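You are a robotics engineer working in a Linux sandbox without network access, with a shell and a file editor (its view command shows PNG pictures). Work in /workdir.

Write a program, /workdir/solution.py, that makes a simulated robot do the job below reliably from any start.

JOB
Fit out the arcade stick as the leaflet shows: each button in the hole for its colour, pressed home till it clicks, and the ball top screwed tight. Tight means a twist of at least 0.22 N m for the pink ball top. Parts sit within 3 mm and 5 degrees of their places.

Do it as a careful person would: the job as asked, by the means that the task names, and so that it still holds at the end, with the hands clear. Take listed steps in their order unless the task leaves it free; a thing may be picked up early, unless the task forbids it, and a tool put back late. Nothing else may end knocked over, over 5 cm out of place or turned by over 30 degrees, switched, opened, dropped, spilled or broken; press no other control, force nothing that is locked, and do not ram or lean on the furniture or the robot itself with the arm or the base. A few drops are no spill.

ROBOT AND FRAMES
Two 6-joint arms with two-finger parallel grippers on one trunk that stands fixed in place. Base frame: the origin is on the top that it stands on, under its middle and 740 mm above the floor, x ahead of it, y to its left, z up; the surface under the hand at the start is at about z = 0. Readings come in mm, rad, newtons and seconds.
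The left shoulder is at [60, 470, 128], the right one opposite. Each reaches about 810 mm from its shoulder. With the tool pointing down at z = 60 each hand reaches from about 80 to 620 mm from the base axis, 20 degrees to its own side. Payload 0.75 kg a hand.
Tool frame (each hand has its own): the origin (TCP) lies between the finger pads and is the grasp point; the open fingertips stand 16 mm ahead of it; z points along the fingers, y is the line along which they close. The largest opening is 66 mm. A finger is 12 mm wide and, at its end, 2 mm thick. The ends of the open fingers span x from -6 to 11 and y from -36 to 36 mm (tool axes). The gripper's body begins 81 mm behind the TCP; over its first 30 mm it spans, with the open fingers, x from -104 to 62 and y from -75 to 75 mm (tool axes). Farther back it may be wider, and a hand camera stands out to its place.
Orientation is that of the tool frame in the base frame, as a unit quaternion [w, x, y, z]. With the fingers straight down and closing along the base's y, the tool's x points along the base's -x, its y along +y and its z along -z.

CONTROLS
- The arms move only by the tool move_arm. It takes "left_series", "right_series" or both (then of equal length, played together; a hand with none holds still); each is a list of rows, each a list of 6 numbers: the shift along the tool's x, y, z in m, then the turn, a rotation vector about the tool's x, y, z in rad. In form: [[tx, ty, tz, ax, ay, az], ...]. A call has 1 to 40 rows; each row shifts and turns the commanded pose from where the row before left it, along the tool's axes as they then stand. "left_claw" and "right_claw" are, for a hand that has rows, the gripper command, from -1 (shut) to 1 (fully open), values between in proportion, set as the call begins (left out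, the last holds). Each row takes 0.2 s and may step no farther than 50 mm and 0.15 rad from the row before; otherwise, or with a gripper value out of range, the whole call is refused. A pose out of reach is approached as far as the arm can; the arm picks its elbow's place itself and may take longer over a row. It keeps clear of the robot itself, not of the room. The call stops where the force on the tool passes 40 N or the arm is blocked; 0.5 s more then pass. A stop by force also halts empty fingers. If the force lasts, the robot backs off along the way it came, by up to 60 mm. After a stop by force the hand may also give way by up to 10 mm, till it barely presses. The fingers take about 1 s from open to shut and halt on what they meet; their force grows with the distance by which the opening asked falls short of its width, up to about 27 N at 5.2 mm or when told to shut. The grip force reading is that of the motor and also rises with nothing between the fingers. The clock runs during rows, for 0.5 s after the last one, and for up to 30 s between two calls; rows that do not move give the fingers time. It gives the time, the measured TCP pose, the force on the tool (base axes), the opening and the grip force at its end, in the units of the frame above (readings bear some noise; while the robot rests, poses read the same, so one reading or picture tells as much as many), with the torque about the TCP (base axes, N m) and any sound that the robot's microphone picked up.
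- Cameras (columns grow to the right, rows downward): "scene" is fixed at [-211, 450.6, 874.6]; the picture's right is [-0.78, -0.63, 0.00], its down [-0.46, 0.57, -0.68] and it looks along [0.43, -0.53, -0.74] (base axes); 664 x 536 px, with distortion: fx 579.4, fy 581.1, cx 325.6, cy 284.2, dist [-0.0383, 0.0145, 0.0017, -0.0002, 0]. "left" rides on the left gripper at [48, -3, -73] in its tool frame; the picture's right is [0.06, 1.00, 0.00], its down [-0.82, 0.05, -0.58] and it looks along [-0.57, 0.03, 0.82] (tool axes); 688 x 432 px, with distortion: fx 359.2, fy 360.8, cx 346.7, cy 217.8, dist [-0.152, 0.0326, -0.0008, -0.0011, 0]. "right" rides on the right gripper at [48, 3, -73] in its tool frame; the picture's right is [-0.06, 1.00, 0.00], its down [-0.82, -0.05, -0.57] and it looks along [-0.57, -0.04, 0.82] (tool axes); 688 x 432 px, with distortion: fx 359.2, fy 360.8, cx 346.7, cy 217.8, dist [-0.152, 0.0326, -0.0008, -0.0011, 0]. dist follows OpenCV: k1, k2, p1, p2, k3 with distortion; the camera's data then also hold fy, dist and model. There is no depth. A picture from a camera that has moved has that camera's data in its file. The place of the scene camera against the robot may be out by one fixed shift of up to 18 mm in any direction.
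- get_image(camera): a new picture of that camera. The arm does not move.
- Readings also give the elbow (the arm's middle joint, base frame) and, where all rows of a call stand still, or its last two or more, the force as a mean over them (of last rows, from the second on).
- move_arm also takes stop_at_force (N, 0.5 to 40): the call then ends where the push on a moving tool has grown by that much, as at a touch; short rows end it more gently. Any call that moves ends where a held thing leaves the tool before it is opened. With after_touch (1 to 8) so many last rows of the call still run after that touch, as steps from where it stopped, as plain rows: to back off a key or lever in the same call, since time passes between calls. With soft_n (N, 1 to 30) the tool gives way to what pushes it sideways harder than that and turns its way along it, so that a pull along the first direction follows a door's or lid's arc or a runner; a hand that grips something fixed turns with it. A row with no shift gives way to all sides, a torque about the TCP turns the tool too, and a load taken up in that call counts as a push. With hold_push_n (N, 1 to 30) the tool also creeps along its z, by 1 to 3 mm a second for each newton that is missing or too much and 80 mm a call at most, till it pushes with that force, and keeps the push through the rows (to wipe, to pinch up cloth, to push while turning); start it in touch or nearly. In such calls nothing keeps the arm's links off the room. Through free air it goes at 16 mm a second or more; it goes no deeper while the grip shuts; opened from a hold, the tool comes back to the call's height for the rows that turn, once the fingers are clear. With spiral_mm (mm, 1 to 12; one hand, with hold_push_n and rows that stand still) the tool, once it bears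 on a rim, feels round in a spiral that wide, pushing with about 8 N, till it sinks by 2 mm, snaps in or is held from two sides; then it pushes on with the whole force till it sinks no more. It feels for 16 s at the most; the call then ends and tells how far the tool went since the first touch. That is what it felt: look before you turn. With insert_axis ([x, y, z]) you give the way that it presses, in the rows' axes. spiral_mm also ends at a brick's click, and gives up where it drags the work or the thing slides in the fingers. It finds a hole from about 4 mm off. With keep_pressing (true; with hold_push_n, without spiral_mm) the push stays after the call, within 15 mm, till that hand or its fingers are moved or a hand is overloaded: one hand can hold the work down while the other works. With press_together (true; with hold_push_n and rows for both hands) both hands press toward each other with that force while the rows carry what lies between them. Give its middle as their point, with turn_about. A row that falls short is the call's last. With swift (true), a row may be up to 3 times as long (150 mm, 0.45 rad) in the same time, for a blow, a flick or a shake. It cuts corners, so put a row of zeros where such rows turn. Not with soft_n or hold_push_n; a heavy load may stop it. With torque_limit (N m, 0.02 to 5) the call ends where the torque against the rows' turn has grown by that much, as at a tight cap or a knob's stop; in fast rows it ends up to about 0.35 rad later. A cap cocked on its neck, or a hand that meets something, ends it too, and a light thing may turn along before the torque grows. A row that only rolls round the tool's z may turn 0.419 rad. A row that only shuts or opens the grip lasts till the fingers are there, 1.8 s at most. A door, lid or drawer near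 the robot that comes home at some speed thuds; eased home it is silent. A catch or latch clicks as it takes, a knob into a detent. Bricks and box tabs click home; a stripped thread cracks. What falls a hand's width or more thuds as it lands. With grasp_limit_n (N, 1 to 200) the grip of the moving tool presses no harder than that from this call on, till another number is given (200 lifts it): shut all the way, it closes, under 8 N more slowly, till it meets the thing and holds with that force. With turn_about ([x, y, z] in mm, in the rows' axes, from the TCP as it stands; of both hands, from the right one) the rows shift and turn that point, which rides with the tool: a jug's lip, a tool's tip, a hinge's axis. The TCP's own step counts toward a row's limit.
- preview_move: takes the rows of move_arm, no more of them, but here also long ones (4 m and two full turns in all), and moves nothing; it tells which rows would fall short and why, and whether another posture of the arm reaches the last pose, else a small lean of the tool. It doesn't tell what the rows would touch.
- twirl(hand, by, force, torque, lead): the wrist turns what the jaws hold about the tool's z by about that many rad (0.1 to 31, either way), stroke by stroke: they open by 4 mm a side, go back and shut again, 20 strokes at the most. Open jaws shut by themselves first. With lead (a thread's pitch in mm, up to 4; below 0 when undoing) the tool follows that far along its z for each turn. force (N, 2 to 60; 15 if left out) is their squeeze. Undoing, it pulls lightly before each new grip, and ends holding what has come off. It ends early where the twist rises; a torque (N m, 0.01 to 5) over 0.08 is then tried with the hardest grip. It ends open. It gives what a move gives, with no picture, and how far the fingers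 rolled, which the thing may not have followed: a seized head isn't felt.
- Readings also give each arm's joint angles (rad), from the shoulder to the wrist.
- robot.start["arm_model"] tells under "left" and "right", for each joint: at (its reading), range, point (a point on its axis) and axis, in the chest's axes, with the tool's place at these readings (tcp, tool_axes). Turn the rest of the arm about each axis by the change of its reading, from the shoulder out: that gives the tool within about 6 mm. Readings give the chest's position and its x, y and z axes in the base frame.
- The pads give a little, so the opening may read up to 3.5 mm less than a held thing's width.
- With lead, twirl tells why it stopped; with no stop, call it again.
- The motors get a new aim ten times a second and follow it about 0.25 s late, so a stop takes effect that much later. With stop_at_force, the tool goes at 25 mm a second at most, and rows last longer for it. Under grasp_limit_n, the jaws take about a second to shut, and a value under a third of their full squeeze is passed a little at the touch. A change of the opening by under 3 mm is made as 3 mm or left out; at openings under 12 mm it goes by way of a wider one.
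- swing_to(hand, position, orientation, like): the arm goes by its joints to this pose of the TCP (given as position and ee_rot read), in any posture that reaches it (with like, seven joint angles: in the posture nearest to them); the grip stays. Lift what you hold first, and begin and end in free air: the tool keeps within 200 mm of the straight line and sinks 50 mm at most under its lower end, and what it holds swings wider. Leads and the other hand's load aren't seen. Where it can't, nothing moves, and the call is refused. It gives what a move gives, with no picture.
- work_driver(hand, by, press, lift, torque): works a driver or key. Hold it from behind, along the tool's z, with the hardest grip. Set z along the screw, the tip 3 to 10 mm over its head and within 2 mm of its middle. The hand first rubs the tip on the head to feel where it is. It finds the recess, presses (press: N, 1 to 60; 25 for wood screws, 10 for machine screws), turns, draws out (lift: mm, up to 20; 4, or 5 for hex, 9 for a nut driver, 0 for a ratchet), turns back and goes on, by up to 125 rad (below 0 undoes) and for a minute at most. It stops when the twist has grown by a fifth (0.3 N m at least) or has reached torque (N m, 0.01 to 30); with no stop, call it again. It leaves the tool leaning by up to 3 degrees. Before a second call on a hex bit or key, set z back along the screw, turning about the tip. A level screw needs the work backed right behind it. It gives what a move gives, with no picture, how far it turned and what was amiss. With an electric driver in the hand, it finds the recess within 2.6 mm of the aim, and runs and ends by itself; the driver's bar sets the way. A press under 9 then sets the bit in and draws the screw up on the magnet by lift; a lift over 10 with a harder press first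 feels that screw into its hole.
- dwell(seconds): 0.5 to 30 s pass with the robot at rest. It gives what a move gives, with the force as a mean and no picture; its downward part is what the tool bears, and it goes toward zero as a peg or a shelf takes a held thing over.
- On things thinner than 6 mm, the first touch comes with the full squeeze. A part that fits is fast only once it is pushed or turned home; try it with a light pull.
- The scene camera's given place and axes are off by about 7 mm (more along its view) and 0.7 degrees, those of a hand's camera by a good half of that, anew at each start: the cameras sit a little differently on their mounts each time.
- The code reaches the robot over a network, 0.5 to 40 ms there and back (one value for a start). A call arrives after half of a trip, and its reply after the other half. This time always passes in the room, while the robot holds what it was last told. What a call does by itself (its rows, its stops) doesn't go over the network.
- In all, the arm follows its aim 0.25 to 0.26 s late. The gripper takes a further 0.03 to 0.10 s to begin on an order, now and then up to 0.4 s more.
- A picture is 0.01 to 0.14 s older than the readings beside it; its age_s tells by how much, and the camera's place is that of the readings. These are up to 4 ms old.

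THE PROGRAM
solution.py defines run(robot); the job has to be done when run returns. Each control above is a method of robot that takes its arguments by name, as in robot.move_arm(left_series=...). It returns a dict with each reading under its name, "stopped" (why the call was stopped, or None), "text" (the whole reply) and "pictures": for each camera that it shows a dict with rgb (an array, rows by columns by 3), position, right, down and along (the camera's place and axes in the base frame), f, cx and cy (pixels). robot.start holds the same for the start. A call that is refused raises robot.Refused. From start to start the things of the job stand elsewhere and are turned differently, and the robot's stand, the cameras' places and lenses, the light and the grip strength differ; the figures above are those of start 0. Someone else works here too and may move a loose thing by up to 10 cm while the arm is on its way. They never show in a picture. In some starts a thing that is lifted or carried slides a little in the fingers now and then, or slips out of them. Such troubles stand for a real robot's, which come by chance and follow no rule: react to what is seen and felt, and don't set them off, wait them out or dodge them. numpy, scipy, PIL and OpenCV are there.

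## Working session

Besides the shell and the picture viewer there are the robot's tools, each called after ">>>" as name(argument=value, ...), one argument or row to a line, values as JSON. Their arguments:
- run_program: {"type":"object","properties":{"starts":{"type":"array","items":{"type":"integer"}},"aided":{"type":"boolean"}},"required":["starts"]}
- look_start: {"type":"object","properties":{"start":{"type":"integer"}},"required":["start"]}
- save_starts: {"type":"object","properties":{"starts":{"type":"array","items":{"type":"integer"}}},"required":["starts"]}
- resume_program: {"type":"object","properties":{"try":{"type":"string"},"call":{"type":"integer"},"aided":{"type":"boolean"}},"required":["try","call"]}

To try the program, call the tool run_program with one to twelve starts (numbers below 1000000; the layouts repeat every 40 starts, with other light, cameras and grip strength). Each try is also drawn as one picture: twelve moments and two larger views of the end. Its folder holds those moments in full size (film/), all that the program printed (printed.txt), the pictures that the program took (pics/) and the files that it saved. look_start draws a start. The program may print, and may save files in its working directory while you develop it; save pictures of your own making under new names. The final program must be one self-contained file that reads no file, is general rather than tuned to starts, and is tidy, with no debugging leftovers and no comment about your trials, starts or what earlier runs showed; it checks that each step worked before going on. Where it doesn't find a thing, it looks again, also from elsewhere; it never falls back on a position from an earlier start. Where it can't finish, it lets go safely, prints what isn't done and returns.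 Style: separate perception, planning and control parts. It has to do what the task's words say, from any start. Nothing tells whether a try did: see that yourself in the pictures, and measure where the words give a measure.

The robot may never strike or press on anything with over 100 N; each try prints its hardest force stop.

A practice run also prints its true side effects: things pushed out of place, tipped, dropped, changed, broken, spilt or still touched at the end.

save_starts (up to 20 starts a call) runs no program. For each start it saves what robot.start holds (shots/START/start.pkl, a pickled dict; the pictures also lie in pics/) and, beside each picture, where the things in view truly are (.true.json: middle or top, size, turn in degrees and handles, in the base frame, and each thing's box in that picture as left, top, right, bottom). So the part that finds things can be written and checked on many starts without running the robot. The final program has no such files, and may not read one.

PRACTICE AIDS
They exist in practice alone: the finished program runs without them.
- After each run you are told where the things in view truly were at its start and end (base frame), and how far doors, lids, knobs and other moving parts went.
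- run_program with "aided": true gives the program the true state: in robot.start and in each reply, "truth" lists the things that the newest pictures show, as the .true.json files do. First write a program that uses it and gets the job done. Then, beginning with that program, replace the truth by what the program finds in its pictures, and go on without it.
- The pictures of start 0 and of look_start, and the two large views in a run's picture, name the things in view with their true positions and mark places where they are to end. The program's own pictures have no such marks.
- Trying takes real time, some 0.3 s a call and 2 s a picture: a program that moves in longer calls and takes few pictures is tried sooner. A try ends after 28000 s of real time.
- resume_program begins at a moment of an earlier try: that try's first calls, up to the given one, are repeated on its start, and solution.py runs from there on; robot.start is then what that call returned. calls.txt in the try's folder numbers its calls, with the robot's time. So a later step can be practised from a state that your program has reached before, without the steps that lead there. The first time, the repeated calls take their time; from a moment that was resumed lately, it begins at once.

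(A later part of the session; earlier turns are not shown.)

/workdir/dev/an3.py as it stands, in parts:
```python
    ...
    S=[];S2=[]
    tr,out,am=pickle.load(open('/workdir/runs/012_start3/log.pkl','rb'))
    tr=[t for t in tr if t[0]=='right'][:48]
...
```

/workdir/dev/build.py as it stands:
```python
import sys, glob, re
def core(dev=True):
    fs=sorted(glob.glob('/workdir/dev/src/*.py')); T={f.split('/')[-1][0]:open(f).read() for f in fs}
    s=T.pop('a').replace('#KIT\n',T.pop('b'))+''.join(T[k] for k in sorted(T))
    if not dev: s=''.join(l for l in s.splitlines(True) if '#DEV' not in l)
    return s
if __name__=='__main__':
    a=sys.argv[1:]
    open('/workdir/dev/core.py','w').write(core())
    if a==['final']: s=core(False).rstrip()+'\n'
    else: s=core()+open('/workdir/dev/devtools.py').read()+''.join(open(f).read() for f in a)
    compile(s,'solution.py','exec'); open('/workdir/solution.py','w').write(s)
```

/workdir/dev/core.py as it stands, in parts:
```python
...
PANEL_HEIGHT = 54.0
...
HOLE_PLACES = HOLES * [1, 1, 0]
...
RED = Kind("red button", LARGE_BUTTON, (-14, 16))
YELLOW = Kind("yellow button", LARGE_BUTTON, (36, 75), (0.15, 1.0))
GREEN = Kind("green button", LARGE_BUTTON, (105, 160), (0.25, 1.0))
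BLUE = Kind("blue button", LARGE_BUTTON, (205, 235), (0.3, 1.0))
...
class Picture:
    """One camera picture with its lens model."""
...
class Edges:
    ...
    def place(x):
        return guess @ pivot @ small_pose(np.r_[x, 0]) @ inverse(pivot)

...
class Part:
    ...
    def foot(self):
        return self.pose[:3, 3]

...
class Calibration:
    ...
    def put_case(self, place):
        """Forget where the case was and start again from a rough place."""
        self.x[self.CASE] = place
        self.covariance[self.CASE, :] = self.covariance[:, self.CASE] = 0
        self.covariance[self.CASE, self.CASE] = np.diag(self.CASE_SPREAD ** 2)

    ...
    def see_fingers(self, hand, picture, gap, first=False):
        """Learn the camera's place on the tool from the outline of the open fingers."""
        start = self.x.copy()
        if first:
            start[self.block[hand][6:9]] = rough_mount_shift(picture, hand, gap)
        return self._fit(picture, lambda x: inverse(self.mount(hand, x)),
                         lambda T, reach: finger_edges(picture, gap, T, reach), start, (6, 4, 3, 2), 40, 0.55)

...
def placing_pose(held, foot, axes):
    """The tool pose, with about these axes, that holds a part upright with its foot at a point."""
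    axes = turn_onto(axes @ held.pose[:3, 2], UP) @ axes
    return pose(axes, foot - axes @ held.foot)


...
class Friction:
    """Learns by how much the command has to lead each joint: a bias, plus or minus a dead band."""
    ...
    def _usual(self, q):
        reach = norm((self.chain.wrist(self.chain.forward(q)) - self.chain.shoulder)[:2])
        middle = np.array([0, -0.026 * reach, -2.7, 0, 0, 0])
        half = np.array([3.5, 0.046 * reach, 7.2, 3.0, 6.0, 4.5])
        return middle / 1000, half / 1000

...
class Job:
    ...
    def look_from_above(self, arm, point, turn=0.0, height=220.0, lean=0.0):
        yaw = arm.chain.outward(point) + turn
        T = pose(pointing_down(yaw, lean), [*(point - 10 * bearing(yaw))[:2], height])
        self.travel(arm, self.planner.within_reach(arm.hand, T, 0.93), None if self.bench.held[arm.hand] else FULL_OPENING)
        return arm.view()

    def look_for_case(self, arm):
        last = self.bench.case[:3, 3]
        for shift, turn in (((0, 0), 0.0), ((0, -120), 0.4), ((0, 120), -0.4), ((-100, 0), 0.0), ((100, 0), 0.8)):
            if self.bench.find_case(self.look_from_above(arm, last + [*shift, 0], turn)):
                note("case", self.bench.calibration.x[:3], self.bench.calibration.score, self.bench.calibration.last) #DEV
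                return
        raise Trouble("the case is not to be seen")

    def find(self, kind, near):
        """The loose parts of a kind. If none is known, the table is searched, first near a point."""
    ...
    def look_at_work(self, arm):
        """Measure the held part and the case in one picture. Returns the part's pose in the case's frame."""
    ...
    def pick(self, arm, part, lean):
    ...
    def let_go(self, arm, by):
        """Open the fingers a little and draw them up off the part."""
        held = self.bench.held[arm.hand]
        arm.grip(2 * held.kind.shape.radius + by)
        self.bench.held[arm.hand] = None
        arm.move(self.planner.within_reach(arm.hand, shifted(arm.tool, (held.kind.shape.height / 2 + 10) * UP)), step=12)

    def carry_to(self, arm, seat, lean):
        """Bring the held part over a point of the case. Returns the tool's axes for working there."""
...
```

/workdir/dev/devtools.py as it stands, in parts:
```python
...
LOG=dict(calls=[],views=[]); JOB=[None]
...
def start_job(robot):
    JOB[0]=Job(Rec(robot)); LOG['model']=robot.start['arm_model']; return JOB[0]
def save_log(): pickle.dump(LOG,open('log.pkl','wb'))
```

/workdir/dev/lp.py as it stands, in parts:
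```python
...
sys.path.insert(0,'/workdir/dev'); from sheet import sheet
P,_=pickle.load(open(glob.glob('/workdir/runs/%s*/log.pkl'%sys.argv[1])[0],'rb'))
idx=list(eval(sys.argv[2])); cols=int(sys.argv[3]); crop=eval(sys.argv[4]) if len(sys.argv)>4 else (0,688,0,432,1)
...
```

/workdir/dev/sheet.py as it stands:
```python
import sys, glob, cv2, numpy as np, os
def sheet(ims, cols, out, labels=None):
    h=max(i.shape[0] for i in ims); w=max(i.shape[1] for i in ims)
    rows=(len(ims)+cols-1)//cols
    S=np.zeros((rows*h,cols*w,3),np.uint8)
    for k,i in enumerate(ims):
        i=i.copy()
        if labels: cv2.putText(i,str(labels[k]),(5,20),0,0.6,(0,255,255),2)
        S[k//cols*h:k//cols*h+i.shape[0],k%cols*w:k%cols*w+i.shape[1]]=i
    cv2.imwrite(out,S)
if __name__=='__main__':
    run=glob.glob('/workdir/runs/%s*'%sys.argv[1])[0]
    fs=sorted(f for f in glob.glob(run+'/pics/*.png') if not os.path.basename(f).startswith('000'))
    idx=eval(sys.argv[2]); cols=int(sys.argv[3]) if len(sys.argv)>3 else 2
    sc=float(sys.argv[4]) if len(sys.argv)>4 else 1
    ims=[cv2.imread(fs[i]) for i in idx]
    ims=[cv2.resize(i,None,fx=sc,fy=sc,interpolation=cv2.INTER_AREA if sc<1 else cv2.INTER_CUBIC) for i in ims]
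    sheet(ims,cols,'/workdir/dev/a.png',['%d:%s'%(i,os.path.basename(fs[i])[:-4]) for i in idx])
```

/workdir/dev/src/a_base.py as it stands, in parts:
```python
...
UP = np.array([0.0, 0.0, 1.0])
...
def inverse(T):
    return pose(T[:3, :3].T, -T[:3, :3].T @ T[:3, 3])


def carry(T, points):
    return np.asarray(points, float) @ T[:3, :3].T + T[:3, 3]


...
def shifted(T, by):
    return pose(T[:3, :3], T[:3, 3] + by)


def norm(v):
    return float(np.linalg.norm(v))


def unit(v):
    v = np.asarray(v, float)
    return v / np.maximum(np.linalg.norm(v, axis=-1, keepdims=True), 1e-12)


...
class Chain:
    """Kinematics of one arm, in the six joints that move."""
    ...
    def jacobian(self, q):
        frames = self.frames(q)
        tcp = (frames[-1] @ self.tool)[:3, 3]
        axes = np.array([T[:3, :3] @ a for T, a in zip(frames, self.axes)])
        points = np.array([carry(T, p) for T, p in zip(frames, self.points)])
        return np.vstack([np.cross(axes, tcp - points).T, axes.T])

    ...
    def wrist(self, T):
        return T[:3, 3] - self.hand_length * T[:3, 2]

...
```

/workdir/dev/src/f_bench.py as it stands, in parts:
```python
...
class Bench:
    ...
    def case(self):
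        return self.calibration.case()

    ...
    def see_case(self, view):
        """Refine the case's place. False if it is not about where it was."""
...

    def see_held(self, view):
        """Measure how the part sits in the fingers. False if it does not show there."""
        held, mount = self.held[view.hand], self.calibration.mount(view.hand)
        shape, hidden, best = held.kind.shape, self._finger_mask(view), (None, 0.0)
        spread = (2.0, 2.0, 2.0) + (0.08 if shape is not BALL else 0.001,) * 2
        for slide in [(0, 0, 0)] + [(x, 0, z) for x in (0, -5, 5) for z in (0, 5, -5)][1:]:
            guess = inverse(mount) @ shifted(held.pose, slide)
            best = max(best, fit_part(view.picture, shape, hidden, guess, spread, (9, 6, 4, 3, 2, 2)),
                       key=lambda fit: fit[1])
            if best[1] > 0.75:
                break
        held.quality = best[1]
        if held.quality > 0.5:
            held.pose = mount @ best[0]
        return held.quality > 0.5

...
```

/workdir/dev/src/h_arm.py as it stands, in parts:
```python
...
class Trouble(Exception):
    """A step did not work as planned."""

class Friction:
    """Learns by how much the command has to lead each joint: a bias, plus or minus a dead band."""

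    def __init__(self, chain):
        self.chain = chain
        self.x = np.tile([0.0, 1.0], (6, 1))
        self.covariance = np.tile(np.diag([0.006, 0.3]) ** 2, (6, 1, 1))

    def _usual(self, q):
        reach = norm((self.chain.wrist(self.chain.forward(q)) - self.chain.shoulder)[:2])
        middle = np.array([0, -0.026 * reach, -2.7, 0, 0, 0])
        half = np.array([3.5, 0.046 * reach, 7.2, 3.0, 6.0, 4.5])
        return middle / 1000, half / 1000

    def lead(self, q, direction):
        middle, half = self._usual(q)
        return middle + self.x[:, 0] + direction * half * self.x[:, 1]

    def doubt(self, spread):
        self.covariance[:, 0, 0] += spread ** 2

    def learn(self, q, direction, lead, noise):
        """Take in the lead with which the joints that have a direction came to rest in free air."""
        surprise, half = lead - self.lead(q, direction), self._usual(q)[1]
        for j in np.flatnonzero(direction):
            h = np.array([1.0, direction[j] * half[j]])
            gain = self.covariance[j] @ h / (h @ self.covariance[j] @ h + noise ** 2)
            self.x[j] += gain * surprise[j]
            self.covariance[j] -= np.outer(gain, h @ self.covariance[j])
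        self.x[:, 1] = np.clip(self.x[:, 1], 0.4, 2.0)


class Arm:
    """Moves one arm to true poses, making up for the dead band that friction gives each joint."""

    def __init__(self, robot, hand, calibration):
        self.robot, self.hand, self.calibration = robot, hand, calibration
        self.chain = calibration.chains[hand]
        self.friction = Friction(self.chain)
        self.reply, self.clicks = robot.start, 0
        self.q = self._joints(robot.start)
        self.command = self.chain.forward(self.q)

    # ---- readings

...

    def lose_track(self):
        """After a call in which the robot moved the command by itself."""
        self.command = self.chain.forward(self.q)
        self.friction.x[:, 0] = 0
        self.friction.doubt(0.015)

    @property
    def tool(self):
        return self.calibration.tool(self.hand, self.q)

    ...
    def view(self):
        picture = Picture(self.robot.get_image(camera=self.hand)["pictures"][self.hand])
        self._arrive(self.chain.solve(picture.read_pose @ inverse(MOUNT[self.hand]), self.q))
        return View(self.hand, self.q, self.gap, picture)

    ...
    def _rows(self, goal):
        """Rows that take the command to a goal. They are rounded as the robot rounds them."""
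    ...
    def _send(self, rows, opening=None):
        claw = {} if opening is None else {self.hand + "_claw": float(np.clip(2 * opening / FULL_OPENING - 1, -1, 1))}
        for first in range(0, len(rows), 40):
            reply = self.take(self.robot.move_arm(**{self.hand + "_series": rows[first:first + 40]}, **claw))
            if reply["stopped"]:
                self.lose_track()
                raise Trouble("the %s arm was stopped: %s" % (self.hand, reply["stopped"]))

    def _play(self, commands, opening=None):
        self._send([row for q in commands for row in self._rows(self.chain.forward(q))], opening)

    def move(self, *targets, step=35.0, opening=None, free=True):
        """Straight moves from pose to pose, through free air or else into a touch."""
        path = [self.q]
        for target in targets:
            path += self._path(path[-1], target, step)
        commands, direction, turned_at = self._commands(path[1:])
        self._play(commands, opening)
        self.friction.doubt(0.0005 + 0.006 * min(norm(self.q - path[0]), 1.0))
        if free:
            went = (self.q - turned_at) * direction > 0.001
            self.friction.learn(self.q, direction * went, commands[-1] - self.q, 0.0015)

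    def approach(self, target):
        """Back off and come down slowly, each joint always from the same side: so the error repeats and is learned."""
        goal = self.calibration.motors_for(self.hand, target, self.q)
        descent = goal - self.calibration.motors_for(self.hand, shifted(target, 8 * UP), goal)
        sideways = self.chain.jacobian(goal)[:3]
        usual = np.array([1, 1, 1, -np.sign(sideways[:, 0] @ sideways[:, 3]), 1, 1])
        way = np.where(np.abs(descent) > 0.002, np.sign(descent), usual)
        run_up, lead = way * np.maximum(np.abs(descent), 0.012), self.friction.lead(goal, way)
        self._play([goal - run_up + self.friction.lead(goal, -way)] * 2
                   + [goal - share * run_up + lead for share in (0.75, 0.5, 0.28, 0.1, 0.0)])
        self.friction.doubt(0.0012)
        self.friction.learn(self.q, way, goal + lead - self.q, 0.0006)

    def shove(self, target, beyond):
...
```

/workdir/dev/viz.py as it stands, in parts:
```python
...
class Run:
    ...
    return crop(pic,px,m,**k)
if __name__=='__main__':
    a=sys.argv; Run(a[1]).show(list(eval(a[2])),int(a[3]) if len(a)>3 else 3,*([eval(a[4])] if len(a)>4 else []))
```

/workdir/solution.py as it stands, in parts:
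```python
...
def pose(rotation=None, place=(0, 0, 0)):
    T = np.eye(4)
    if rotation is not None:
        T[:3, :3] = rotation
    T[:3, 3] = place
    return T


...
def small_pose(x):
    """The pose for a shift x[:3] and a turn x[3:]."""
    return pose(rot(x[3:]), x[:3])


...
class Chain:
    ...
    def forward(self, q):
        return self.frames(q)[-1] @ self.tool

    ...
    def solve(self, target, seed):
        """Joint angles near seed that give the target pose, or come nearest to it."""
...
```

```bash
cd /workdir && python3 - <<'E'
import sys; sys.path.insert(0,'/workdir/dev')
from viz import *
R=Run('015')
ch=R.chains['right']; S=pickle.load(open('shots/0/start.pkl','rb'))
def jq(r,h='right'):
    w,x,y,z=r[h+'_ee_rot']; T=pose(Rotation.from_quat([x,y,z,w]).as_matrix(),r[h+'_position']); return ch.solve(T,np.array(r[h+'_joint angles'])[ch.used])
q=jq(S); C=ch.forward(q); np.set_printoptions(precision=1)
for n,(name,k,r) in enumerate(R.calls[:34],1):
        for row in k['right_series']: C=C@small_pose(np.array(row)*[1000,1000,1000,1,1,1])
        q0=q; q=jq(r); c=ch.solve(C,q); j=np.array(r['right_joint angles'])[ch.used]
        if n==2: ref=j
        if n>=2: print(n,'cmd',1000*(c-ref),'read',1000*(j-ref),'tcp-read',1000*(q-j),'F',r['right_contact_force'],r['right_ft_torque'])
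print(R.calls[10][1], R.calls[10][2]['text'])
E
for r in 009 010 011; do echo == $r; tail -n 22 runs/${r}_start3/solution.py | cut -c1-220; head -24 runs/${r}_start3/printed.txt | cut -c1-200; done
```

```text
2 cmd [ 1.3 -2.5  3.3 15.  -5.6  3.6] read [0. 0. 0. 0. 0. 0.] tcp-read [ 0.1 -0.5  0.9 -0.1 -3.7 -0.1] F [-0.1, -0.1, 2.0] [-0.07, -0.02, 0.06]
3 cmd [ 1.1 -2.5  3.5 15.  -5.8  3.5] read [ 2. -4.  3.  0. -2.  2.] tcp-read [ 0.1  0.   0.4 -0.1 -0.7 -0.2] F [0.6, 0.1, 2.3] [-0.15, -0.01, 0.02]
4 cmd [ 1.1 -2.6  3.7 14.9 -6.   3.4] read [ 0.  0.  5.  2. -4.  0.] tcp-read [-0.8 -0.9 -0.5 -0.   0.5 -1.2] F [0.6, -1.8, 0.8] [-0.13, 0.03, 0.01]
5 cmd [ 1.1 -2.6  3.6 14.9 -5.8  3.5] read [ 0.  1. -4.  0.  0.  0.] tcp-read [-0.2  1.6  0.4 -0.8  0.5 -0.3] F [1.4, 1.2, 1.7] [-0.18, 0.06, 0.04]
6 cmd [ 1.2 -2.7  3.8 14.9 -6.   3.4] read [ 4.  0. -4. -4.  1.  5.] tcp-read [-0.2  1.5 -1.2  0.5  1.5 -1.1] F [1.2, 1.2, 3.8] [-0.16, 0.02, 0.03]
7 cmd [ 1.2 -2.7  3.8 14.9 -6.   3.4] read [ 4.  0. -2. -4.  0.  5.] tcp-read [ 0.   1.4 -2.3  0.5  1.8 -0.9] F [0.7, 0.6, 2.6] [-0.15, 0.04, 0.02]
8 cmd [ 1.2 -2.7  3.8 14.9 -6.   3.4] read [ 4.  1. -2. -4.  0.  5.] tcp-read [-0.5 -0.4 -0.1  2.2 -0.7 -1.6] F [0.5, -0.8, 2.2] [-0.13, 0.04, 0.05]
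9 cmd [ 2.7 -1.1  5.  16.4 -7.3  5. ] read [ 4.  1.  0. -4. -2.  5.] tcp-read [-0.3  0.4 -1.7  2.2  0.1 -1.4] F [-0.1, 1.1, 2.0] [-0.15, 0.01, -0.02]
10 cmd [ 4.2  0.6  6.3 18.  -8.7  6.5] read [ 4.  7.  0.  3. -4.  5.] tcp-read [ 0.4 -1.   1.6 -0.  -1.7  1.6] F [-1.3, -2.9, 1.0] [0.02, -0.02, 0.0]
11 cmd [  5.7   1.8   8.1  19.5 -10.2   8. ] read [ 4.  7.  0.  3. -4.  5.] tcp-read [ 0.7 -0.8  1.7 -0.  -2.   1.9] F [0.8, 0.3, 1.4] [-0.12, 0.03, 0.03]
12 cmd [  7.2   3.5   9.5  21.  -11.8   9.5] read [ 7.  7.  5.  3. -7.  7.] tcp-read [ 0.9  0.3 -0.6 -0.7  0.   1.5] F [0.6, 1.5, 2.4] [-0.13, 0.02, 0.04]
13 cmd [  8.7   4.8  11.4  22.4 -13.6  11. ] read [ 7.  8.  5.  5. -9. 16.] tcp-read [ 0.6 -1.5  1.9  0.8 -1.7 -2. ] F [1.5, 1.0, 2.4] [-0.19, 0.04, 0.02]
14 cmd [ 10.2   6.5  12.4  24.  -14.7  12.5] read [ 11.   8.  10.   5. -14.  19.] tcp-read [ 0.5 -0.4  0.9  0.1  0.9  1.7] F [1.2, 1.0, 2.4] [-0.13, 0.04, 0.04]
15 cmd [ 11.7   7.8  14.4  25.5 -16.5  14.1] read [ 11.  14.  12.  10. -11.  19.] tcp-read [ 0.2 -1.1 -0.3  0.3  0.5  0.8] F [-2.8, -4.3, -0.5] [0.11, -0.12, -0.01]
16 cmd [ 13.3   9.4  15.4  27.  -17.7  15.6] read [ 13.  14.  10.  12. -13.  21.] tcp-read [-0.  -0.3  1.7 -1.  -1.1  0.5] F [1.4, 1.2, 3.1] [-0.14, 0.02, -0.01]
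17 cmd [ 14.8  10.8  17.2  28.5 -19.4  17.1] read [ 16.  14.  12.  12. -16.  23.] tcp-read [-0.1 -0.4  0.8 -2.  -0.9  1.6] F [0.7, 1.5, 2.9] [-0.17, 0.04, 0.03]
18 cmd [ 16.1  12.5  18.6  30.  -20.9  18.5] read [ 16.  15.  14.  12. -18.  23.] tcp-read [ 0.  -0.2 -0.  -1.   0.5  1.5] F [0.7, 0.0, 2.0] [-0.15, 0.01, 0.04]
19 cmd [ 17.7  13.9  20.   31.4 -22.2  20. ] read [ 18.  19.  19.  15. -16.  26.] tcp-read [ 0.4 -0.   0.2  1.3 -2.4  0.2] F [-2.3, -6.0, -0.2] [0.1, -0.13, -0.01]
20 cmd [ 19.2  15.3  21.9  33.  -24.   21.5] read [ 18.  21.  17.  17. -16.  26.] tcp-read [ 0.5 -1.1  1.8  0.4 -1.2  0.2] F [-0.8, -1.9, 1.6] [-0.13, 0.02, 0.03]
21 cmd [ 10.8 -20.4   5.9  25.5 -10.7  10.9] read [ 14.  19.  15.  15. -14.  12.] tcp-read [ 0.1  0.1 -0.   1.2 -0.2 -0. ] F [-0.2, 1.5, -1.7] [0.14, -0.03, 0.01]
22 cmd [  9.2 -22.    4.5  24.   -9.1   9.4] read [ 14.  15.  14.  15. -13.  12.] tcp-read [-0.3  2.1 -3.3  0.1  3.3  0.7] F [0.1, 0.2, -2.7] [0.14, -0.03, -0.03]
23 cmd [  7.7 -23.3   2.9  22.5  -7.7   7.9] read [11. 15. 10. 15. -9.  9.] tcp-read [ 0.2  1.4 -1.8  0.1  2.6  1.3] F [0.1, 0.4, -3.1] [0.15, -0.04, -0.03]
24 cmd [  6.2 -24.9   1.5  20.9  -6.2   6.4] read [ 9. 12.  8. 15. -7.  7.] tcp-read [-0.7 -0.2  2.1  1.4 -2.2  0.2] F [1.3, 2.3, -2.6] [0.15, -0.03, 0.0]
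25 cmd [  4.7 -26.6   0.   19.5  -4.6   4.9] read [ 6. 12.  3. 15.  0.  4.] tcp-read [-0.6  0.2  0.4  0.7 -0.2  0.5] F [0.1, 0.6, -3.2] [0.14, -0.06, -0.01]
26 cmd [  3.4 -27.8  -1.8  18.   -3.1   3.5] read [ 6. 10.  3.  5.  0.  5.] tcp-read [ 0.4 -0.3  0.6 -0.3 -0.7 -1. ] F [1.0, 0.9, -2.5] [0.08, 0.04, 0.01]
27 cmd [  1.9 -29.4  -3.2  16.4  -1.5   2. ] read [ 6. 10.  3.  5.  0.  4.] tcp-read [ 0.4  0.  -1.3 -0.3  0.8 -0.1] F [-1.1, -0.5, -4.0] [0.14, -0.02, 0.04]
28 cmd [  0.4 -30.9  -4.5  15.   -0.2   0.5] read [ 6. 10.  0.  5.  3.  4.] tcp-read [ 0.4 -0.4 -0.7 -0.3  0.6 -0.1] F [-0.1, -0.1, -2.8] [0.13, -0.05, -0.04]
29 cmd [ -1.1 -32.5  -6.   13.4   1.4  -1. ] read [6. 7. 0. 3. 3. 4.] tcp-read [ 0.3  1.  -1.4  0.6  1.3 -0. ] F [-0.4, 1.1, -3.0] [0.02, 0.04, -0.06]
30 cmd [ -2.6 -34.   -7.2  12.    2.7  -2.5] read [ 4.  7. -2.  3.  3.  2.] tcp-read [-0.8  0.1 -2.1 -0.4  3.1 -1.1] F [0.4, -0.1, -3.0] [0.11, -0.03, -0.04]
31 cmd [ -4.1 -35.6  -8.8  10.4   4.3  -4. ] read [ 0.  5. -4.  3.  5. -1.] tcp-read [ 0.9 -1.4  1.5 -0.7 -1.4 -0.3] F [1.7, 3.6, -2.1] [-0.04, 0.13, -0.03]
32 cmd [ -5.8 -36.8 -11.    9.    6.1  -5.7] read [-3.  3. -6.  3.  5. -3.] tcp-read [ 0.7 -1.3  1.2 -0.   0.1 -1.6] F [-0.8, -0.3, -3.8] [0.13, -0.01, 0.0]
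33 cmd [ 1.3 -2.6  3.6 15.  -5.8  3.6] read [ 2. -2.  1.  2. -4. 11.] tcp-read [ 0.3 -0.7  0.4 -1.4 -0.6 -1.8] F [0.8, 0.7, 2.4] [-0.18, 0.03, 0.01]
34 cmd [ 2.2 -1.7  4.9 16.  -7.   4.5] read [ 0.  0.  0.  2. -4.  9.] tcp-read [ 0.8  0.1  0.7 -0.3 -1.  -1.4] F [0.6, 1.0, 2.1] [-0.19, 0.0, 0.01]
{'right_series': [[0.0001, 0.001, 0.0011, -0.0015, 0.0015, 0.0002]]} clock: 17.9
left_position: [395.7, 470.6, 203.9]
left_ee_rot: [-0.006, 0.0, 1.0, -0.001]
left_contact_force: [-2.2, -0.5, -1.8]
left_ft_torque: [-0.01, -0.15, -0.01]
left_finger_gap: 65.9
left_grasp_force: 0.0
left_joint angles: [-0.003, -0.066, 0.0, 1.73, 0.002, 1.492, -0.003]
left_elbow: [98.9, 470.1, 430.9]
right_position: [290.3, -59.1, 145.9]
right_ee_rot: [0.002, -0.505, 0.863, -0.004]
right_contact_force: [0.8, 0.3, 1.4]
right_ft_torque: [-0.12, 0.03, 0.03]
right_finger_gap: 65.9
right_grasp_force: 0.1
right_joint angles: [1.063, 0.407, 0.0, 1.278, -0.009, 1.459, 0.003]
right_elbow: [143.9, -318.0, 380.0]
right joints allow a turn about the tool's z of: [2.967, -2.967]
chest position: [-0.1, 0.1, 128.1]
chest axes: [[1.0, 0.0, 0.0], [0.0, 1.0, 0.0], [0.0, 0.0, 1.0]]
== 009
        cmd=cmds[-1]; a.send(rows); return a.q.copy()
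    for P in ([300,-60,130],[280,-150,130]):
        yaw=c.outward(P); T=pose(pointing_down(yaw),P)
        a.move(shifted(T,[0,0,40])); a.move(T); cmd=a.q+a.lead; q0=c.solve(T,a.q); low,high=a._dead_band(q0); Rb=rot([0,0,yaw])
        J=c.jacobian(q0); up=np.linalg.solve(J,[0,0,1,0,0,0]); print('reach',norm(np.array(P[:2])-c.shoulder[:2]),'up',up*1000,'band',low*1000,high*1000)
        for name,h,side,n in (('slow',10,0.012,5),('mid',10,0.012,2),('fast',10,0.012,1),('long',25,0.02,3),('dither',0,0,0),('dither2',0,0,0)):
            E=[];Q=[]
            for i in range(7):
                sh=rng.uniform(-1.5,1.5,3)*[1,1,0]; qt=c.solve(shifted(T,sh),q0)
                if name.startswith('dither'):
                    mid,half=(low+high)/2,(high-low)/2
                    amps=np.linspace(1.8,0.3,10) if name=='dither' else np.repeat(np.linspace(1.8,0.3,8),2)
                    sg=(-1)**(np.arange(len(amps))//(1 if name=='dither' else 2))
                    q=play([qt+mid+half*m*s for m,s in zip(amps,sg)]+[qt+mid])
                else:
                    d=up*h; d[0]=side; d[3]=side; d[5]=side
                    d=np.where(np.abs(d)<0.012,0.012*np.sign(d),d)
                    out=qt+d+np.where(d>0,high,low); back=np.where(d>0,low,high)
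                    q=play([out,out]+[qt+d*(1-s)+back for s in np.linspace(0,1,n+1)[1:]])
                E.append(Rb.T@(c.forward(q)[:3,3]-T[:3,3]-sh)); Q.append((q-qt)*1000)
            E=np.array(E); print(name,'mean',E.mean(0),'std',E.std(0),'joint std',np.std(Q,0),'mean',np.mean(Q,0),'t',a.reply['clock'])
            print('    ',E[:,0],E[:,1])
reach 475.0789408087881 up [-0.   -0.57 -2.46 -0.    3.03  0.  ] band [ -3.5  -34.21 -10.    -3.    -6.    -4.5 ] [3.5 9.5 4.5 3.  6.  4.5]
slow mean [-0.43 -1.2  -3.63] std [0.26 0.3  0.72] joint std [1.37 1.87 2.61 2.91 3.19 2.79] mean [-0.75  5.63  3.23 -4.28 -1.84 -4.16] t 17.2
     [ 0.01 -0.5  -0.77 -0.44 -0.12 -0.57 -0.64] [-1.02 -0.81 -1.24 -1.52 -0.79 -1.58 -1.42]
mid mean [-0.28 -0.87 -3.43] std [0.52 0.36 0.77] joint std [1.04 1.37 2.53 1.59 2.03 1.29] mean [-0.68  5.45  2.83 -2.77 -2.12 -2.92] t 26.4
     [-0.69 -0.54 -0.06  0.91 -0.71 -0.41 -0.44] [-0.43 -0.38 -0.8  -0.9  -0.92 -1.22 -1.45]
fast mean [-0.78 -1.51 -3.61] std [0.75 1.13 1.11] joint std [2.85 3.15 3.43 1.19 2.93 3.11] mean [-1.81  3.06  7.3  -3.34 -5.19 -0.47] t 34.4
     [-0.98 -0.26 -0.1  -0.21 -0.45 -2.39 -1.07] [-1.52 -1.11 -0.23 -0.68 -2.69 -3.62 -0.73]
Traceback (most recent call last):
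  File "solution.py", line 737, in run
    q=play([out,out]+[qt+d*(1-s)+back for s in np.linspace(0,1,n+1)[1:]])
  File "solution.py", line 719, in play
    cmd=cmds[-1]; a.send(rows); return a.q.copy()
                  ~~~~~~^^^^^^
  File "solution.py", line 642, in send
    reply = self.robot.move_arm(**{self.hand + "_series": rows}, **options)
  File "solution.py", line 666, in f
    r=getattr(s.r,name)(**k); s.log.append((name,k,{a:b for a,b in r.items() if a!='pictures'})); return r
== 010
        cmd=cmds[-1]; a.send(rows); return a.q.copy()
    for P in ([300,-60,130],[280,-150,130]):
        yaw=c.outward(P); T=pose(pointing_down(yaw),P)
        a.move(shifted(T,[0,0,40])); a.move(T); cmd=a.q+a.lead; q0=c.solve(T,a.q); low,high=a._dead_band(q0); Rb=rot([0,0,yaw])
        J=c.jacobian(q0); up=np.linalg.solve(J,[0,0,1,0,0,0]); print('reach',norm(np.array(P[:2])-c.shoulder[:2]),'up',up*1000,'band',low*1000,high*1000)
        for name,h,side,n in (('slow',8,0.012,5),('slower',8,0.012,12),('short',4,0.008,6),('long',15,0.02,10),('dither',0,0,0),('dither2',0,0,0)):
            E=[];Q=[]
            for i in range(8):
                sh=rng.uniform(-1.5,1.5,3)*[1,1,0]; qt=c.solve(shifted(T,sh),q0)
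                if name.startswith('dither'):
                    mid,half=(low+high)/2,(high-low)/2
                    amps=np.linspace(1.8,0.3,10) if name=='dither' else np.repeat(np.linspace(1.8,0.3,8),2)
                    sg=(-1)**(np.arange(len(amps))//(1 if name=='dither' else 2))
                    q=play([qt+mid+half*m*s for m,s in zip(amps,sg)]+[qt+mid])
                else:
                    d=up*h; d[0]=side; d[3]=side; d[5]=side
                    d=np.where(np.abs(d)<0.012,0.012*np.sign(d),d)
                    out=qt+d+np.where(d>0,high,low); back=np.where(d>0,low,high)
                    q=play([(cmd+out)/2,out,out]+[qt+d*(1-s)+back for s in np.linspace(0,1,n+1)[1:]])
                E.append(Rb.T@(c.forward(q)[:3,3]-T[:3,3]-sh)); Q.append((q-qt)*1000)
            E=np.array(E); print(name,'mean',E.mean(0),'std',E.std(0),'joint std',np.std(Q,0),'mean',np.mean(Q,0),'t',a.reply['clock'])
            print('    ',E[:,0],E[:,1])
reach 475.0789408087881 up [-0.   -0.57 -2.46 -0.    3.03  0.  ] band [ -3.5  -34.21 -10.    -3.    -6.    -4.5 ] [3.5 9.5 4.5 3.  6.  4.5]
slow mean [-0.42 -0.69 -3.81] std [0.32 0.32 0.51] joint std [1.46 1.74 2.21 2.4  2.82 2.45] mean [-0.06  4.58  5.54 -3.32 -4.77  0.29] t 20.5
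     [-0.04 -0.19 -0.68 -0.01 -0.24 -0.82 -0.53 -0.84] [-0.94 -0.75 -1.19 -0.47 -0.98 -0.56 -0.42 -0.17]
slower mean [-1.53 -1.87 -6.31] std [0.59 1.08 1.5 ] joint std [1.8  2.55 3.18 4.37 3.85 3.04] mean [ -0.88   4.37  14.37  -7.38 -10.29  -3.84] t 48.7
     [-0.76 -1.13 -1.44 -1.42 -1.16 -1.93 -1.6  -2.83] [-0.39 -0.96 -0.65 -1.68 -2.12 -2.67 -3.62 -2.85]
short mean [-2.05 -2.85 -7.26] std [0.53 0.5  0.98] joint std [1.6  2.62 3.22 2.39 2.5  3.33] mean [ -2.22   4.22  17.84  -9.13 -12.07  -7.65] t 67.5
     [-1.84 -1.69 -1.74 -2.11 -1.93 -1.33 -2.71 -3.07] [-2.99 -3.51 -2.86 -2.52 -2.04 -2.47 -2.75 -3.63]
long mean [-2.28 -3.3  -7.49] std [0.28 0.75 0.83] joint std [2.25 1.84 3.32 2.65 2.88 4.17] mean [ -5.23   3.98  18.96  -4.16 -12.33 -14.11] t 92.7
     [-2.29 -2.11 -1.88 -2.02 -2.86 -2.23 -2.39 -2.48] [-2.36 -2.65 -3.48 -2.47 -3.24 -3.4  -4.43 -4.36]
dither mean [-3.05 -3.51 -8.91] std [0.75 0.84 0.66] joint std [2.02 2.92 5.76 1.25 3.75 2.83] mean [ -6.04   4.28  23.33  -3.32 -14.02 -12.9 ] t 114.4
     [-1.63 -3.76 -4.39 -2.84 -2.75 -2.91 -3.02 -3.14] [-4.38 -3.75 -3.72 -2.34 -2.63 -3.46 -2.84 -4.97]
dither2 mean [-2.89 -3.74 -6.09] std [0.62 0.55 1.51] joint std [1.09 3.31 2.21 1.12 1.95 1.42] mean [ -5.45  -1.64  23.24  -5.92 -14.6  -10.58] t 145.8
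     [-3.6  -3.65 -1.53 -3.17 -2.91 -2.68 -2.93 -2.68] [-3.92 -3.42 -3.48 -4.79 -2.71 -3.84 -3.71 -4.02]
reach 388.329756778952 up [-0.   -0.95 -2.2  -0.    3.15  0.  ] band [ -3.5  -27.96 -10.    -3.    -6.    -4.5 ] [3.5  7.77 4.5  3.   6.   4.5 ]
slow mean [-0.   -1.16  0.23] std [0.28 0.48 0.27] joint std [2.1  1.17 1.72 3.11 1.97 2.3 ] mean [-2.95 -2.3   2.33 -0.06 -3.38 -5.33] t 164.9
     [-0.09  0.32  0.09 -0.06  0.35 -0.55  0.17 -0.25] [-0.28 -0.55 -1.36 -1.55 -1.54 -1.74 -1.01 -1.24]
slower mean [-1.23 -2.6   0.81] std [0.28 0.79 0.4 ] joint std [1.96 1.49 1.71 3.38 1.53 2.63] mean [ -7.66  -7.46   7.26   1.94  -4.4  -11.95] t 193.1
     [-1.42 -1.09 -1.07 -0.69 -1.3  -1.16 -1.64 -1.49] [-1.53 -1.86 -2.75 -1.6  -3.83 -3.33 -2.96 -2.92]
short mean [-1.13 -4.09  1.31] std [0.41 0.71 0.7 ] joint std [1.91 1.31 1.76 1.3  2.41 3.53] mean [-13.22  -7.38   5.38   5.34  -2.28 -19.51] t 211.6
     [-0.63 -1.14 -1.56 -1.32 -1.21 -0.59 -0.78 -1.82] [-3.26 -3.32 -3.33 -4.11 -4.43 -4.27 -4.62 -5.41]
long mean [-1.14 -6.16  2.25] std [0.4  0.65 0.36] joint std [1.81 1.27 1.94 2.03 1.18 1.89] mean [-17.57  -6.71   1.23   3.36   3.58 -22.27] t 236.6
     [-1.75 -1.26 -0.72 -1.07 -1.78 -0.86 -0.7  -0.99] [-5.43 -5.84 -5.32 -6.19 -5.81 -6.56 -6.82 -7.33]
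dither mean [-1.71 -6.13  2.68] std [0.61 0.4  0.92] joint std [0.8  1.82 2.56 1.22 2.63 0.74] mean [-17.95  -7.08   0.27   4.3    7.81 -23.12] t 258.4
     [-1.9  -1.86 -2.41 -2.08 -0.28 -1.95 -1.9  -1.27] [-6.22 -6.2  -6.8  -6.4  -5.31 -5.87 -6.01 -6.25]
== 011
        a=s.arm[h]; o=[]
        for i in range(tries):
            st=a.move(T,**k); e=a.tool[:3,3]-T[:3,3]; o.append(str(e.round(1)))
            if st or norm(e)<tol: break
        print('go',tag,' '.join(o),'rot %.1f'%np.degrees(norm(rotvec(a.tool[:3,:3].T@T[:3,:3]))),'F',a.force,(st or '')[:40]); return st
    def state(s,h,tag):
        a=s.arm[h]; print(tag,'tcp(case)',(inverse(s.cal.case())@a.tool)[:3,3],'gap',a.gap,'gf',a.reply[h+'_grasp_force'],'F',a.force,'Tq',a.reply[h+'_ft_torque'],'t',a.reply['clock'],extra(a.reply))
    def truth(s,name,cam='scene'):
        r=s.robot.get_image(camera=cam)
        for t in r['truth']:
            if name in t['name']: print('   truth',t['name'],carry(inverse(s.cal.case()),t['centre']),t['foot_top_z'],'tilt',t['tilt'],'yaw',t['yaw'])
    def part(s,name,k=0): return np.array([t for t in s.T if name in t['name']][k]['centre'])
    def save(s): pickle.dump((s.pics,s.robot.log),open('log.pkl','wb'))
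def run(robot):
    S=robot.start; ch={h:Chain(S['arm_model'][h],np.array([0,0,128.])) for h in HANDS}; cal=Calibration(ch); R=Rec(robot)
    a=Arm(R,'right',cal); c=a.chain
    def show(t): T=c.forward(a.q); print(t,T[:3,3],rotvec(pointing_down(0).T@T[:3,:3])*1000)
    a.send([[0,0.01,0,0,0,0.05]]); show('begin')
    for i in range(3): a.send([[0,0.000149,0,0,0,0]]*40); show('y +5.96 or +4')
    for i in range(2): a.send([[0,0.00051,0,0,0,0]]*40); show('y +20.4 or +20 or 40')
    for i in range(2): a.send([[0,0,0,0,0,0.00149]]*40); show('roll 59.6 or 60 or 40')
    for i in range(2): a.send([[0,0,0,0,0,0.000249]]*40); show('roll 9.96 or 8 or 0')
begin [ 286.2 -297.1  333.3] [ 8.    8.   47.99]
y +5.96 or +4 [ 285.8 -292.1  333.5] [ 8.   10.   47.99]
y +5.96 or +4 [ 286.7 -288.2  333.6] [ 8.   10.   47.99]
y +5.96 or +4 [ 285.9 -284.1  333.9] [ 6.    4.   43.99]
y +20.4 or +20 or 40 [ 287.4 -265.1  333.1] [ 6.    4.   47.99]
y +20.4 or +20 or 40 [ 288.3 -245.1  333. ] [ 8.    4.   47.99]
roll 59.6 or 60 or 40 [ 288.9 -243.6  333.5] [  6.   2. 108.]
roll 59.6 or 60 or 40 [ 288.4 -243.2  334.2] [  8.01   2.   168.28]
roll 9.96 or 8 or 0 [ 289.1 -243.   333.9] [  8.01   2.   174.26]
roll 9.96 or 8 or 0 [ 288.8 -243.2  334. ] [ 10.01   4.01 182.22]
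```

```bash
cd /workdir && cat > dev/an4.py <<'E'
from viz import *
from scipy.optimize import least_squares
def data(run,start,h,lo=0,hi=10**9,skip=()):
    d=glob.glob('/workdir/runs/%s*/log.pkl'%run)[0]; L=pickle.load(open(d,'rb')); calls=L['calls'] if isinstance(L,dict) else L[1] if isinstance(L,tuple) else L
    S=pickle.load(open('/workdir/shots/%d/start.pkl'%start,'rb')); ch=Chain(S['arm_model'][h],np.array([0,0,128.])); F=Friction(ch)
    def jq(r):
        w,x,y,z=r[h+'_ee_rot']; T=pose(Rotation.from_quat([x,y,z,w]).as_matrix(),r[h+'_position']); return ch.solve(T,np.array(r[h+'_joint angles'])[ch.used])
    q=jq(S); C=ch.forward(q); c=q.copy(); out=[]; print(h,'start',S[h+'_position'],S[h+'_ee_rot'])
    for n,(name,k,r) in enumerate(calls,1):
        if name!='move_arm' or h+'_series' not in k: continue
        if r['stopped'] or n>hi: break
        cs=[c]
        for row in k[h+'_series']: C=C@small_pose(np.round(row,4)*[1000,1000,1000,1,1,1]); c=ch.solve(C,c); cs.append(c)
        q0=q; q=jq(r); cs=np.array(cs); half=F._usual(q)[1]; dr=np.zeros(6)
        for j in range(6):
            back=cs[-1,j]-cs[::-1,j]
            far=np.flatnonzero(np.abs(back)>2.6*half[j]+0.002)
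            if len(far):
                sg=np.sign(back[far[0]])
                if (back[:far[0]]*sg>-0.001).all(): dr[j]=sg
        if n>=lo and n not in skip and abs(r[h+'_contact_force'][2])<7 and len(cs)!=41: out.append((q,C.copy(),dr,n))
    return ch,F,out
def fit(ch,F,D):
    p0=np.array([290,np.sign(ch.shoulder[1])*300,200.]); rows=[];y=[];J_=[]
    for q,C,dr,n in D:
        c=ch.solve(C,q); J=np.linalg.inv(ch.jacobian(q)); r=C[:3,3]-p0; A=np.eye(6); A[:3,3:]=np.array([np.cross(e,r) for e in np.eye(3)]).T
        mid,half=F._usual(q); G=J@A; reach=norm((ch.wrist(C)-ch.shoulder)[:2])
        for j in np.flatnonzero(dr):
            e=np.eye(6)[j]; rows.append(np.r_[-G[j],e,e*dr[j]*half[j],e[1:3]*(reach-450)/200]); y.append(c[j]-q[j]-mid[j]); J_.append(j)
    X=np.array(rows); y=np.array(y); J_=np.array(J_)
    pr=np.r_[[8]*3,[0.02]*3,0.002,0.008,0.006,0.002,0.004,0.002,[1]*6,0.005,0.005]
    for name,use in (('bias only',np.r_[[0]*6,[10]*6,[1]*6,0,0]),('W',np.ones(20))):
        s=pr*use; Xs=X*s; x=s*np.linalg.solve(Xs.T@Xs/0.002**2+np.eye(20),Xs.T@y/0.002**2); res=y-X@x
        print('  ',name,'rms',np.array([1000*res[J_==j].std() for j in range(6)]).round(1),'w',x[:3].round(1),(1000*x[3:6]).round(1),'b',(1000*x[6:12]).round(1),'s',x[12:18].round(2),'sag',(1000*x[18:]).round(1),len(D))
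if __name__=='__main__':
    for a in (('014',0,'right'),('015',0,'right'),('013',0,'right'),('013',0,'left'),('012_start3',3,'right'),('012_start3',3,'left'),('012_start5',5,'right'),('012_start5',5,'left')):
        try: print(a); fit(*data(*a))
        except Exception as e: print('ERR',repr(e))
E
python3 dev/build.py dev/e5.py; cd dev; python3 an4.py
```

```text
('014', 0, 'right')
right start [309.2, -461.9, 347.4] [-0.004, 0.0, 1.0, 0.0]
   bias only rms [3.2 7.5 5.9 6.  4.7 4.1] w [0. 0. 0.] [0. 0. 0.] b [-0.5 -2.4  3.8 14.1  0.3 -5.4] s [ 1.11  0.85  0.73 -0.09  0.47  0.19] sag [0. 0.] 93
   W rms [1.8 2.8 5.  3.4 4.4 3.3] w [ 1.8 -0.2  5.3] [ -0.9 -20.5  -1.6] b [  0.2 -10.7  -8.7  -0.8   5.2  -0.7] s [0.79 0.93 0.85 0.61 0.34 0.27] sag [-5.8  0. ] 93
('015', 0, 'right')
right start [309.2, -461.9, 347.4] [-0.004, 0.0, 1.0, 0.0]
   bias only rms [1.9 3.  3.4 2.1 3.5 4. ] w [0. 0. 0.] [0. 0. 0.] b [-2.7 -3.3  0.  14.6 -1.4 -5.1] s [0.71 0.8  0.61 0.11 0.01 0.34] sag [0. 0.] 94
   W rms [1.7 1.8 3.2 2.1 3.3 3.3] w [1.7 1.  0.2] [ -9.4 -13.7  -3.8] b [ 0.1  2.8 -6.9 -0.6 -0.9  2.3] s [ 0.54  0.9   0.68 -0.46  0.33  0.66] sag [-6.9 -1.1] 94
('013', 0, 'right')
right start [309.2, -461.9, 347.4] [-0.004, 0.0, 1.0, 0.0]
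   bias only rms [3.2 2.6 1.9 9.2 2.4 8. ] w [0. 0. 0.] [0. 0. 0.] b [-1.3 -1.1 -0.7 18.1 -1.2 -9.5] s [ 0.4   0.96  1.07 -1.34  0.44 -0.32] sag [0. 0.] 12
   W rms [2.3 2.6 1.1 7.5 2.4 7.8] w [ 0.4  0.1 -1.6] [-7.2 -1.1  2.4] b [ 0.6  0.8  1.6  8.4 -4.  -6.6] s [ 0.41  0.98  0.93 -1.76  0.47 -0.46] sag [-3.2 -0.3] 12
('013', 0, 'left')
left start [395.8, 470.5, 203.8] [-0.005, 0.0, 1.0, -0.001]
   bias only rms [ 2.9  5.3  4.2 79.1  4.4 40.9] w [0. 0. 0.] [0. 0. 0.] b [ -2.9  -2.1   1.1  47.4  -2.1 -15.8] s [0.76 0.89 1.13 7.33 0.69 0.33] sag [0. 0.] 101
   W rms [ 5.5  3.3  5.6 13.6  4.5 13.4] w [-2.6 -0.   5.5] [-19.7  -7.5   4.5] b [  1.5 -24.3  -3.8  21.1   0.9   0.4] s [0.52 0.97 1.11 0.85 0.68 0.55] sag [-4.7 -4.1] 101
('012_start3', 3, 'right')
right start [287.1, -304.7, 333.5] [-0.003, -0.001, 1.0, -0.003]
ERR ValueError('not enough values to unpack (expected 3, got 2)')
('012_start3', 3, 'left')
left start [395.7, 470.3, 205.1] [-0.004, 0.001, 1.0, -0.001]
ERR ValueError('not enough values to unpack (expected 3, got 2)')
('012_start5', 5, 'right')
right start [298.6, -351.6, 296.6] [-0.004, 0.0, 1.0, -0.001]
ERR ValueError('not enough values to unpack (expected 3, got 2)')
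('012_start5', 5, 'left')
left start [396.8, 469.8, 292.0] [-0.005, 0.002, 1.0, 0.001]
ERR ValueError('not enough values to unpack (expected 3, got 2)')
```

```bash
cd /workdir && python3 - <<'E'
p='/workdir/dev/src/h_arm.py'; s=open(p).read()
a=s.index('class Friction:'); b=s.index('class Arm:')
s=s[:a]+'''class Friction:
    """A Kalman filter for the lead that each joint's command needs: a bias, plus or minus a dead band.

    The robot does not tell its commanded pose, so the error in the tally that is kept of it is learned too.
    """

    TALLY, BIAS, SAG, BAND = slice(0, 6), slice(6, 12), slice(12, 14), slice(14, 20)
    SPREAD = np.r_[np.zeros(6), 0.002, 0.006, 0.005, 0.002, 0.004, 0.002, 0.004, 0.004, [0.3] * 6]

    def __init__(self, chain):
        self.chain = chain
        self.x = np.r_[np.zeros(14), 0.8, 0.95, 0.9, 0.6, 0.6, 0.7]
        self.covariance = np.diag(self.SPREAD ** 2)

    def _model(self, q, direction):
        """The usual bias of each joint, and how the lead follows from x."""
        reach = norm((self.chain.wrist(self.chain.forward(q)) - self.chain.shoulder)[:2])
        H = np.zeros((6, len(self.x)))
        H[:, self.BIAS] = np.eye(6)
        H[1:3, self.SAG] = np.eye(2) * (reach - 450) / 200
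        H[:, self.BAND] = np.diag(direction * np.array([3.5, 0.046 * reach, 7.2, 3.0, 6.0, 4.5]) / 1000)
        return np.array([0, -0.026 * reach - 2, -2.7, 0, 0, 0]) / 1000, H

    @staticmethod
    def _at(place):
        """Takes a shift and a turn about the base's origin to a shift and a turn about a place."""
        return np.block([[np.eye(3), np.cross(np.eye(3), place).T], [np.zeros((3, 3)), np.eye(3)]])

    def lead(self, q, direction):
        usual, H = self._model(q, direction)
        return usual + H @ self.x

    def doubt_tally(self, place, shift, turn):
        back = np.linalg.inv(self._at(place))
        self.covariance[self.TALLY, :] = self.covariance[:, self.TALLY] = 0
        self.covariance[self.TALLY, self.TALLY] = back @ np.diag([shift] * 3 + [turn] * 3) ** 2 @ back.T

    def learn(self, q, direction, lead, travel):
        """Take in the lead with which the joints that have a direction came to rest in free air.

        Returns the correction to the commanded pose, as a pose in the base frame.
        """
        self.covariance[self.BIAS, self.BIAS] += np.eye(6) * (0.0004 + 0.0015 * min(travel, 1.0)) ** 2
        surprise, H, used = lead - self.lead(q, direction), self._model(q, direction)[1], direction != 0
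        H[:, self.TALLY] = -np.linalg.solve(self.chain.jacobian(q), self._at(self.chain.forward(q)[:3, 3]))
        H = H[used]
        gain = self.covariance @ H.T @ np.linalg.inv(H @ self.covariance @ H.T + 0.0028 ** 2 * np.eye(len(H)))
        self.x += gain @ surprise[used]
        self.covariance -= gain @ H @ self.covariance
        self.x[self.BAND] = np.clip(self.x[self.BAND], 0.2, 2.0)
        correction, self.x[self.TALLY] = small_pose(self.x[self.TALLY]), 0
        return correction


'''+s[b:]
s=s.replace('''        self.command = self.chain.forward(self.q)

    # ---- readings''','''        self.lose_track()

    # ---- readings''')
s=s.replace('''    def lose_track(self):
        """After a call in which the robot moved the command by itself."""
        self.command = self.chain.forward(self.q)
        self.friction.x[:, 0] = 0
        self.friction.doubt(0.015)
''','''    def lose_track(self):
        """After a call in which the robot moved the command by itself."""
        self.command = self.chain.forward(self.q)
        self.friction.doubt_tally(self.command[:3, 3], 6.0, 0.015)
''')
s=s.replace('''        self.friction.doubt(0.0005 + 0.006 * min(norm(self.q - path[0]), 1.0))
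        if free:
            went = (self.q - turned_at) * direction > 0.001
            self.friction.learn(self.q, direction * went, commands[-1] - self.q, 0.0015)
''','''        if norm(self.tool[:3, 3] - targets[-1][:3, 3]) > 30:
            self.lose_track()
            raise Trouble("the %s arm did not arrive" % self.hand)
        if free:
            self._learn(direction * ((self.q - turned_at) * direction > 0.002), commands[-1], norm(self.q - path[0]))

    def _learn(self, direction, command, travel):
        self.command = self.friction.learn(self.q, direction, command - self.q, travel) @ self.command
''')
s=s.replace('''                   + [goal - share * run_up + lead for share in (0.75, 0.5, 0.28, 0.1, 0.0)])
        self.friction.doubt(0.0012)
        self.friction.learn(self.q, way, goal + lead - self.q, 0.0006)
''','''                   + list(np.linspace(goal - run_up, goal, 6)[1:] + lead))
        self._learn(way, goal + lead, 0.2)
''')
s=s.replace('''        self._send([row for q in commands for row in self._rows(self.chain.forward(q))], opening)''','''        allowed = np.clip(commands, *(self.chain.limits + [0.1, -0.1]).T)
        self._send([row for q in allowed for row in self._rows(self.chain.forward(q))], opening)''')
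open(p,'w').write(s)

p='/workdir/dev/src/f_bench.py'; s=open(p).read()
s=s.replace('''    def see_held(self, view):
        """Measure how the part sits in the fingers. False if it does not show there."""
''','''    def see_held(self, view):
        """Measure how the part sits in the fingers, by what is above the panel. False if it does not show there."""
''').replace('''        for slide in [(0, 0, 0)]''','''        above = PANEL_HEIGHT + 1 - carry(self.calibration.tool(view.hand, view.q), held.foot)[2]
        for slide in [(0, 0, 0)]''').replace('(9, 6, 4, 3, 2, 2)),','(9, 6, 4, 3, 2, 2), above),')
open(p,'w').write(s)
E
cat > dev/e6.py <<'E'
def run(robot):
    J=start_job(robot); B=J.bench; a=J.arms['right']; rng=np.random.default_rng(1)
    try:
        cal=B.calibration
        for arm in J.arms.values(): cal.see_fingers(arm.hand, Picture(robot.start["pictures"][arm.hand]), arm.gap, True)
        cal.put_case([280,0,0]); J.look_for_case(a)
        for turn,height,lean in ((0.9,170,-0.15),(-0.9,150,0.0)):
            v=J.look_from_above(a,B.case[:3,3],turn,height,lean); cal.see_fingers('right',v.picture,v.gap); B.see_case(v)
        def state(seat):
            T=J.look_at_work(a); Rt=(inverse(B.case)@a.tool)[:3,:3]; ex=unit(Rt[:,0]*[1,1,0]); M=np.array([ex,np.cross(ex,UP),UP])
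            return M@(T[:3,3]-seat),np.degrees(M@T[:3,2])[:2],M
        def fetch(kind,hole):
            part=J.find(kind,np.array([200,-380,0]))[0]; J.pick(a,part,0); axes=J.carry_to(a,HOLE_PLACES[hole],0); state(HOLE_PLACES[hole])
            a.approach(placing_pose(B.held['right'],carry(B.case,HOLE_PLACES[hole]+6*UP),axes)); return axes,state(HOLE_PLACES[hole])[2]
        seat=HOLE_PLACES[5]; axes,M=fetch(GREEN,5); h=B.held['right']
        for i in range(36):
            off=M.T@np.r_[rng.normal(0,0.7,2),0]
            a.approach(placing_pose(h,carry(B.case,seat+off+2*UP),axes)); e0,t0,_=state(seat); f0=h.foot.copy()
            enc=lambda: M@(carry(inverse(B.case)@a.tool,f0)-seat)
            a.move(shifted(a.tool,(-4.5-e0[2])*UP),step=2,free=False); n1=enc(); F=a.force; e1,t1,_=state(seat)
            print('T',i,len(LOG['calls']),'aim',(M@off)[:2],'hover',e0,t0.round(1),'| enc',n1,'Fz',F[2],'| seen',e1,t1.round(1),'inhand',h.foot,'q%.2f'%h.quality)
            a.move(shifted(a.tool,(5-e1[2])*UP),step=4); state(seat)
        for hole,kind,off in ((5,GREEN,(1.2,0)),(4,YELLOW,(-1.2,0)),(6,BLUE,(0,1.2)),(3,RED,(2,0)),(7,YELLOW,(0,-2)),(8,BLUE,(-2,0))):
            seat=HOLE_PLACES[hole]
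            if hole!=5: axes,M=fetch(kind,hole)
            h=B.held['right']; a.approach(placing_pose(h,carry(B.case,seat+M.T@np.r_[off,0]+2*UP),axes)); e0,t0,_=state(seat)
            a.move(shifted(a.tool,(-2-e0[2])*UP),step=2,free=False); e1,t1,_=state(seat)
            J.let_go(a,5); a.view(); print('R',hole,len(LOG['calls']),'hover',e0,t0,'down',e1,t1); 
            for t in J.robot.get_image(camera='right')['truth']:
                if kind.name.split()[0] in t['name'] and t['centre'][2]>40 and norm((carry(inverse(B.case),t['centre'])-seat)[:2])<25: print('    truth',t['foot_top_z'],'tilt',t['tilt'])
            B.seated[hole]=kind
    except Exception: traceback.print_exc(file=sys.stdout)
    finally: save_log()
E
python3 dev/build.py dev/e6.py
```

```text
(no output)
```

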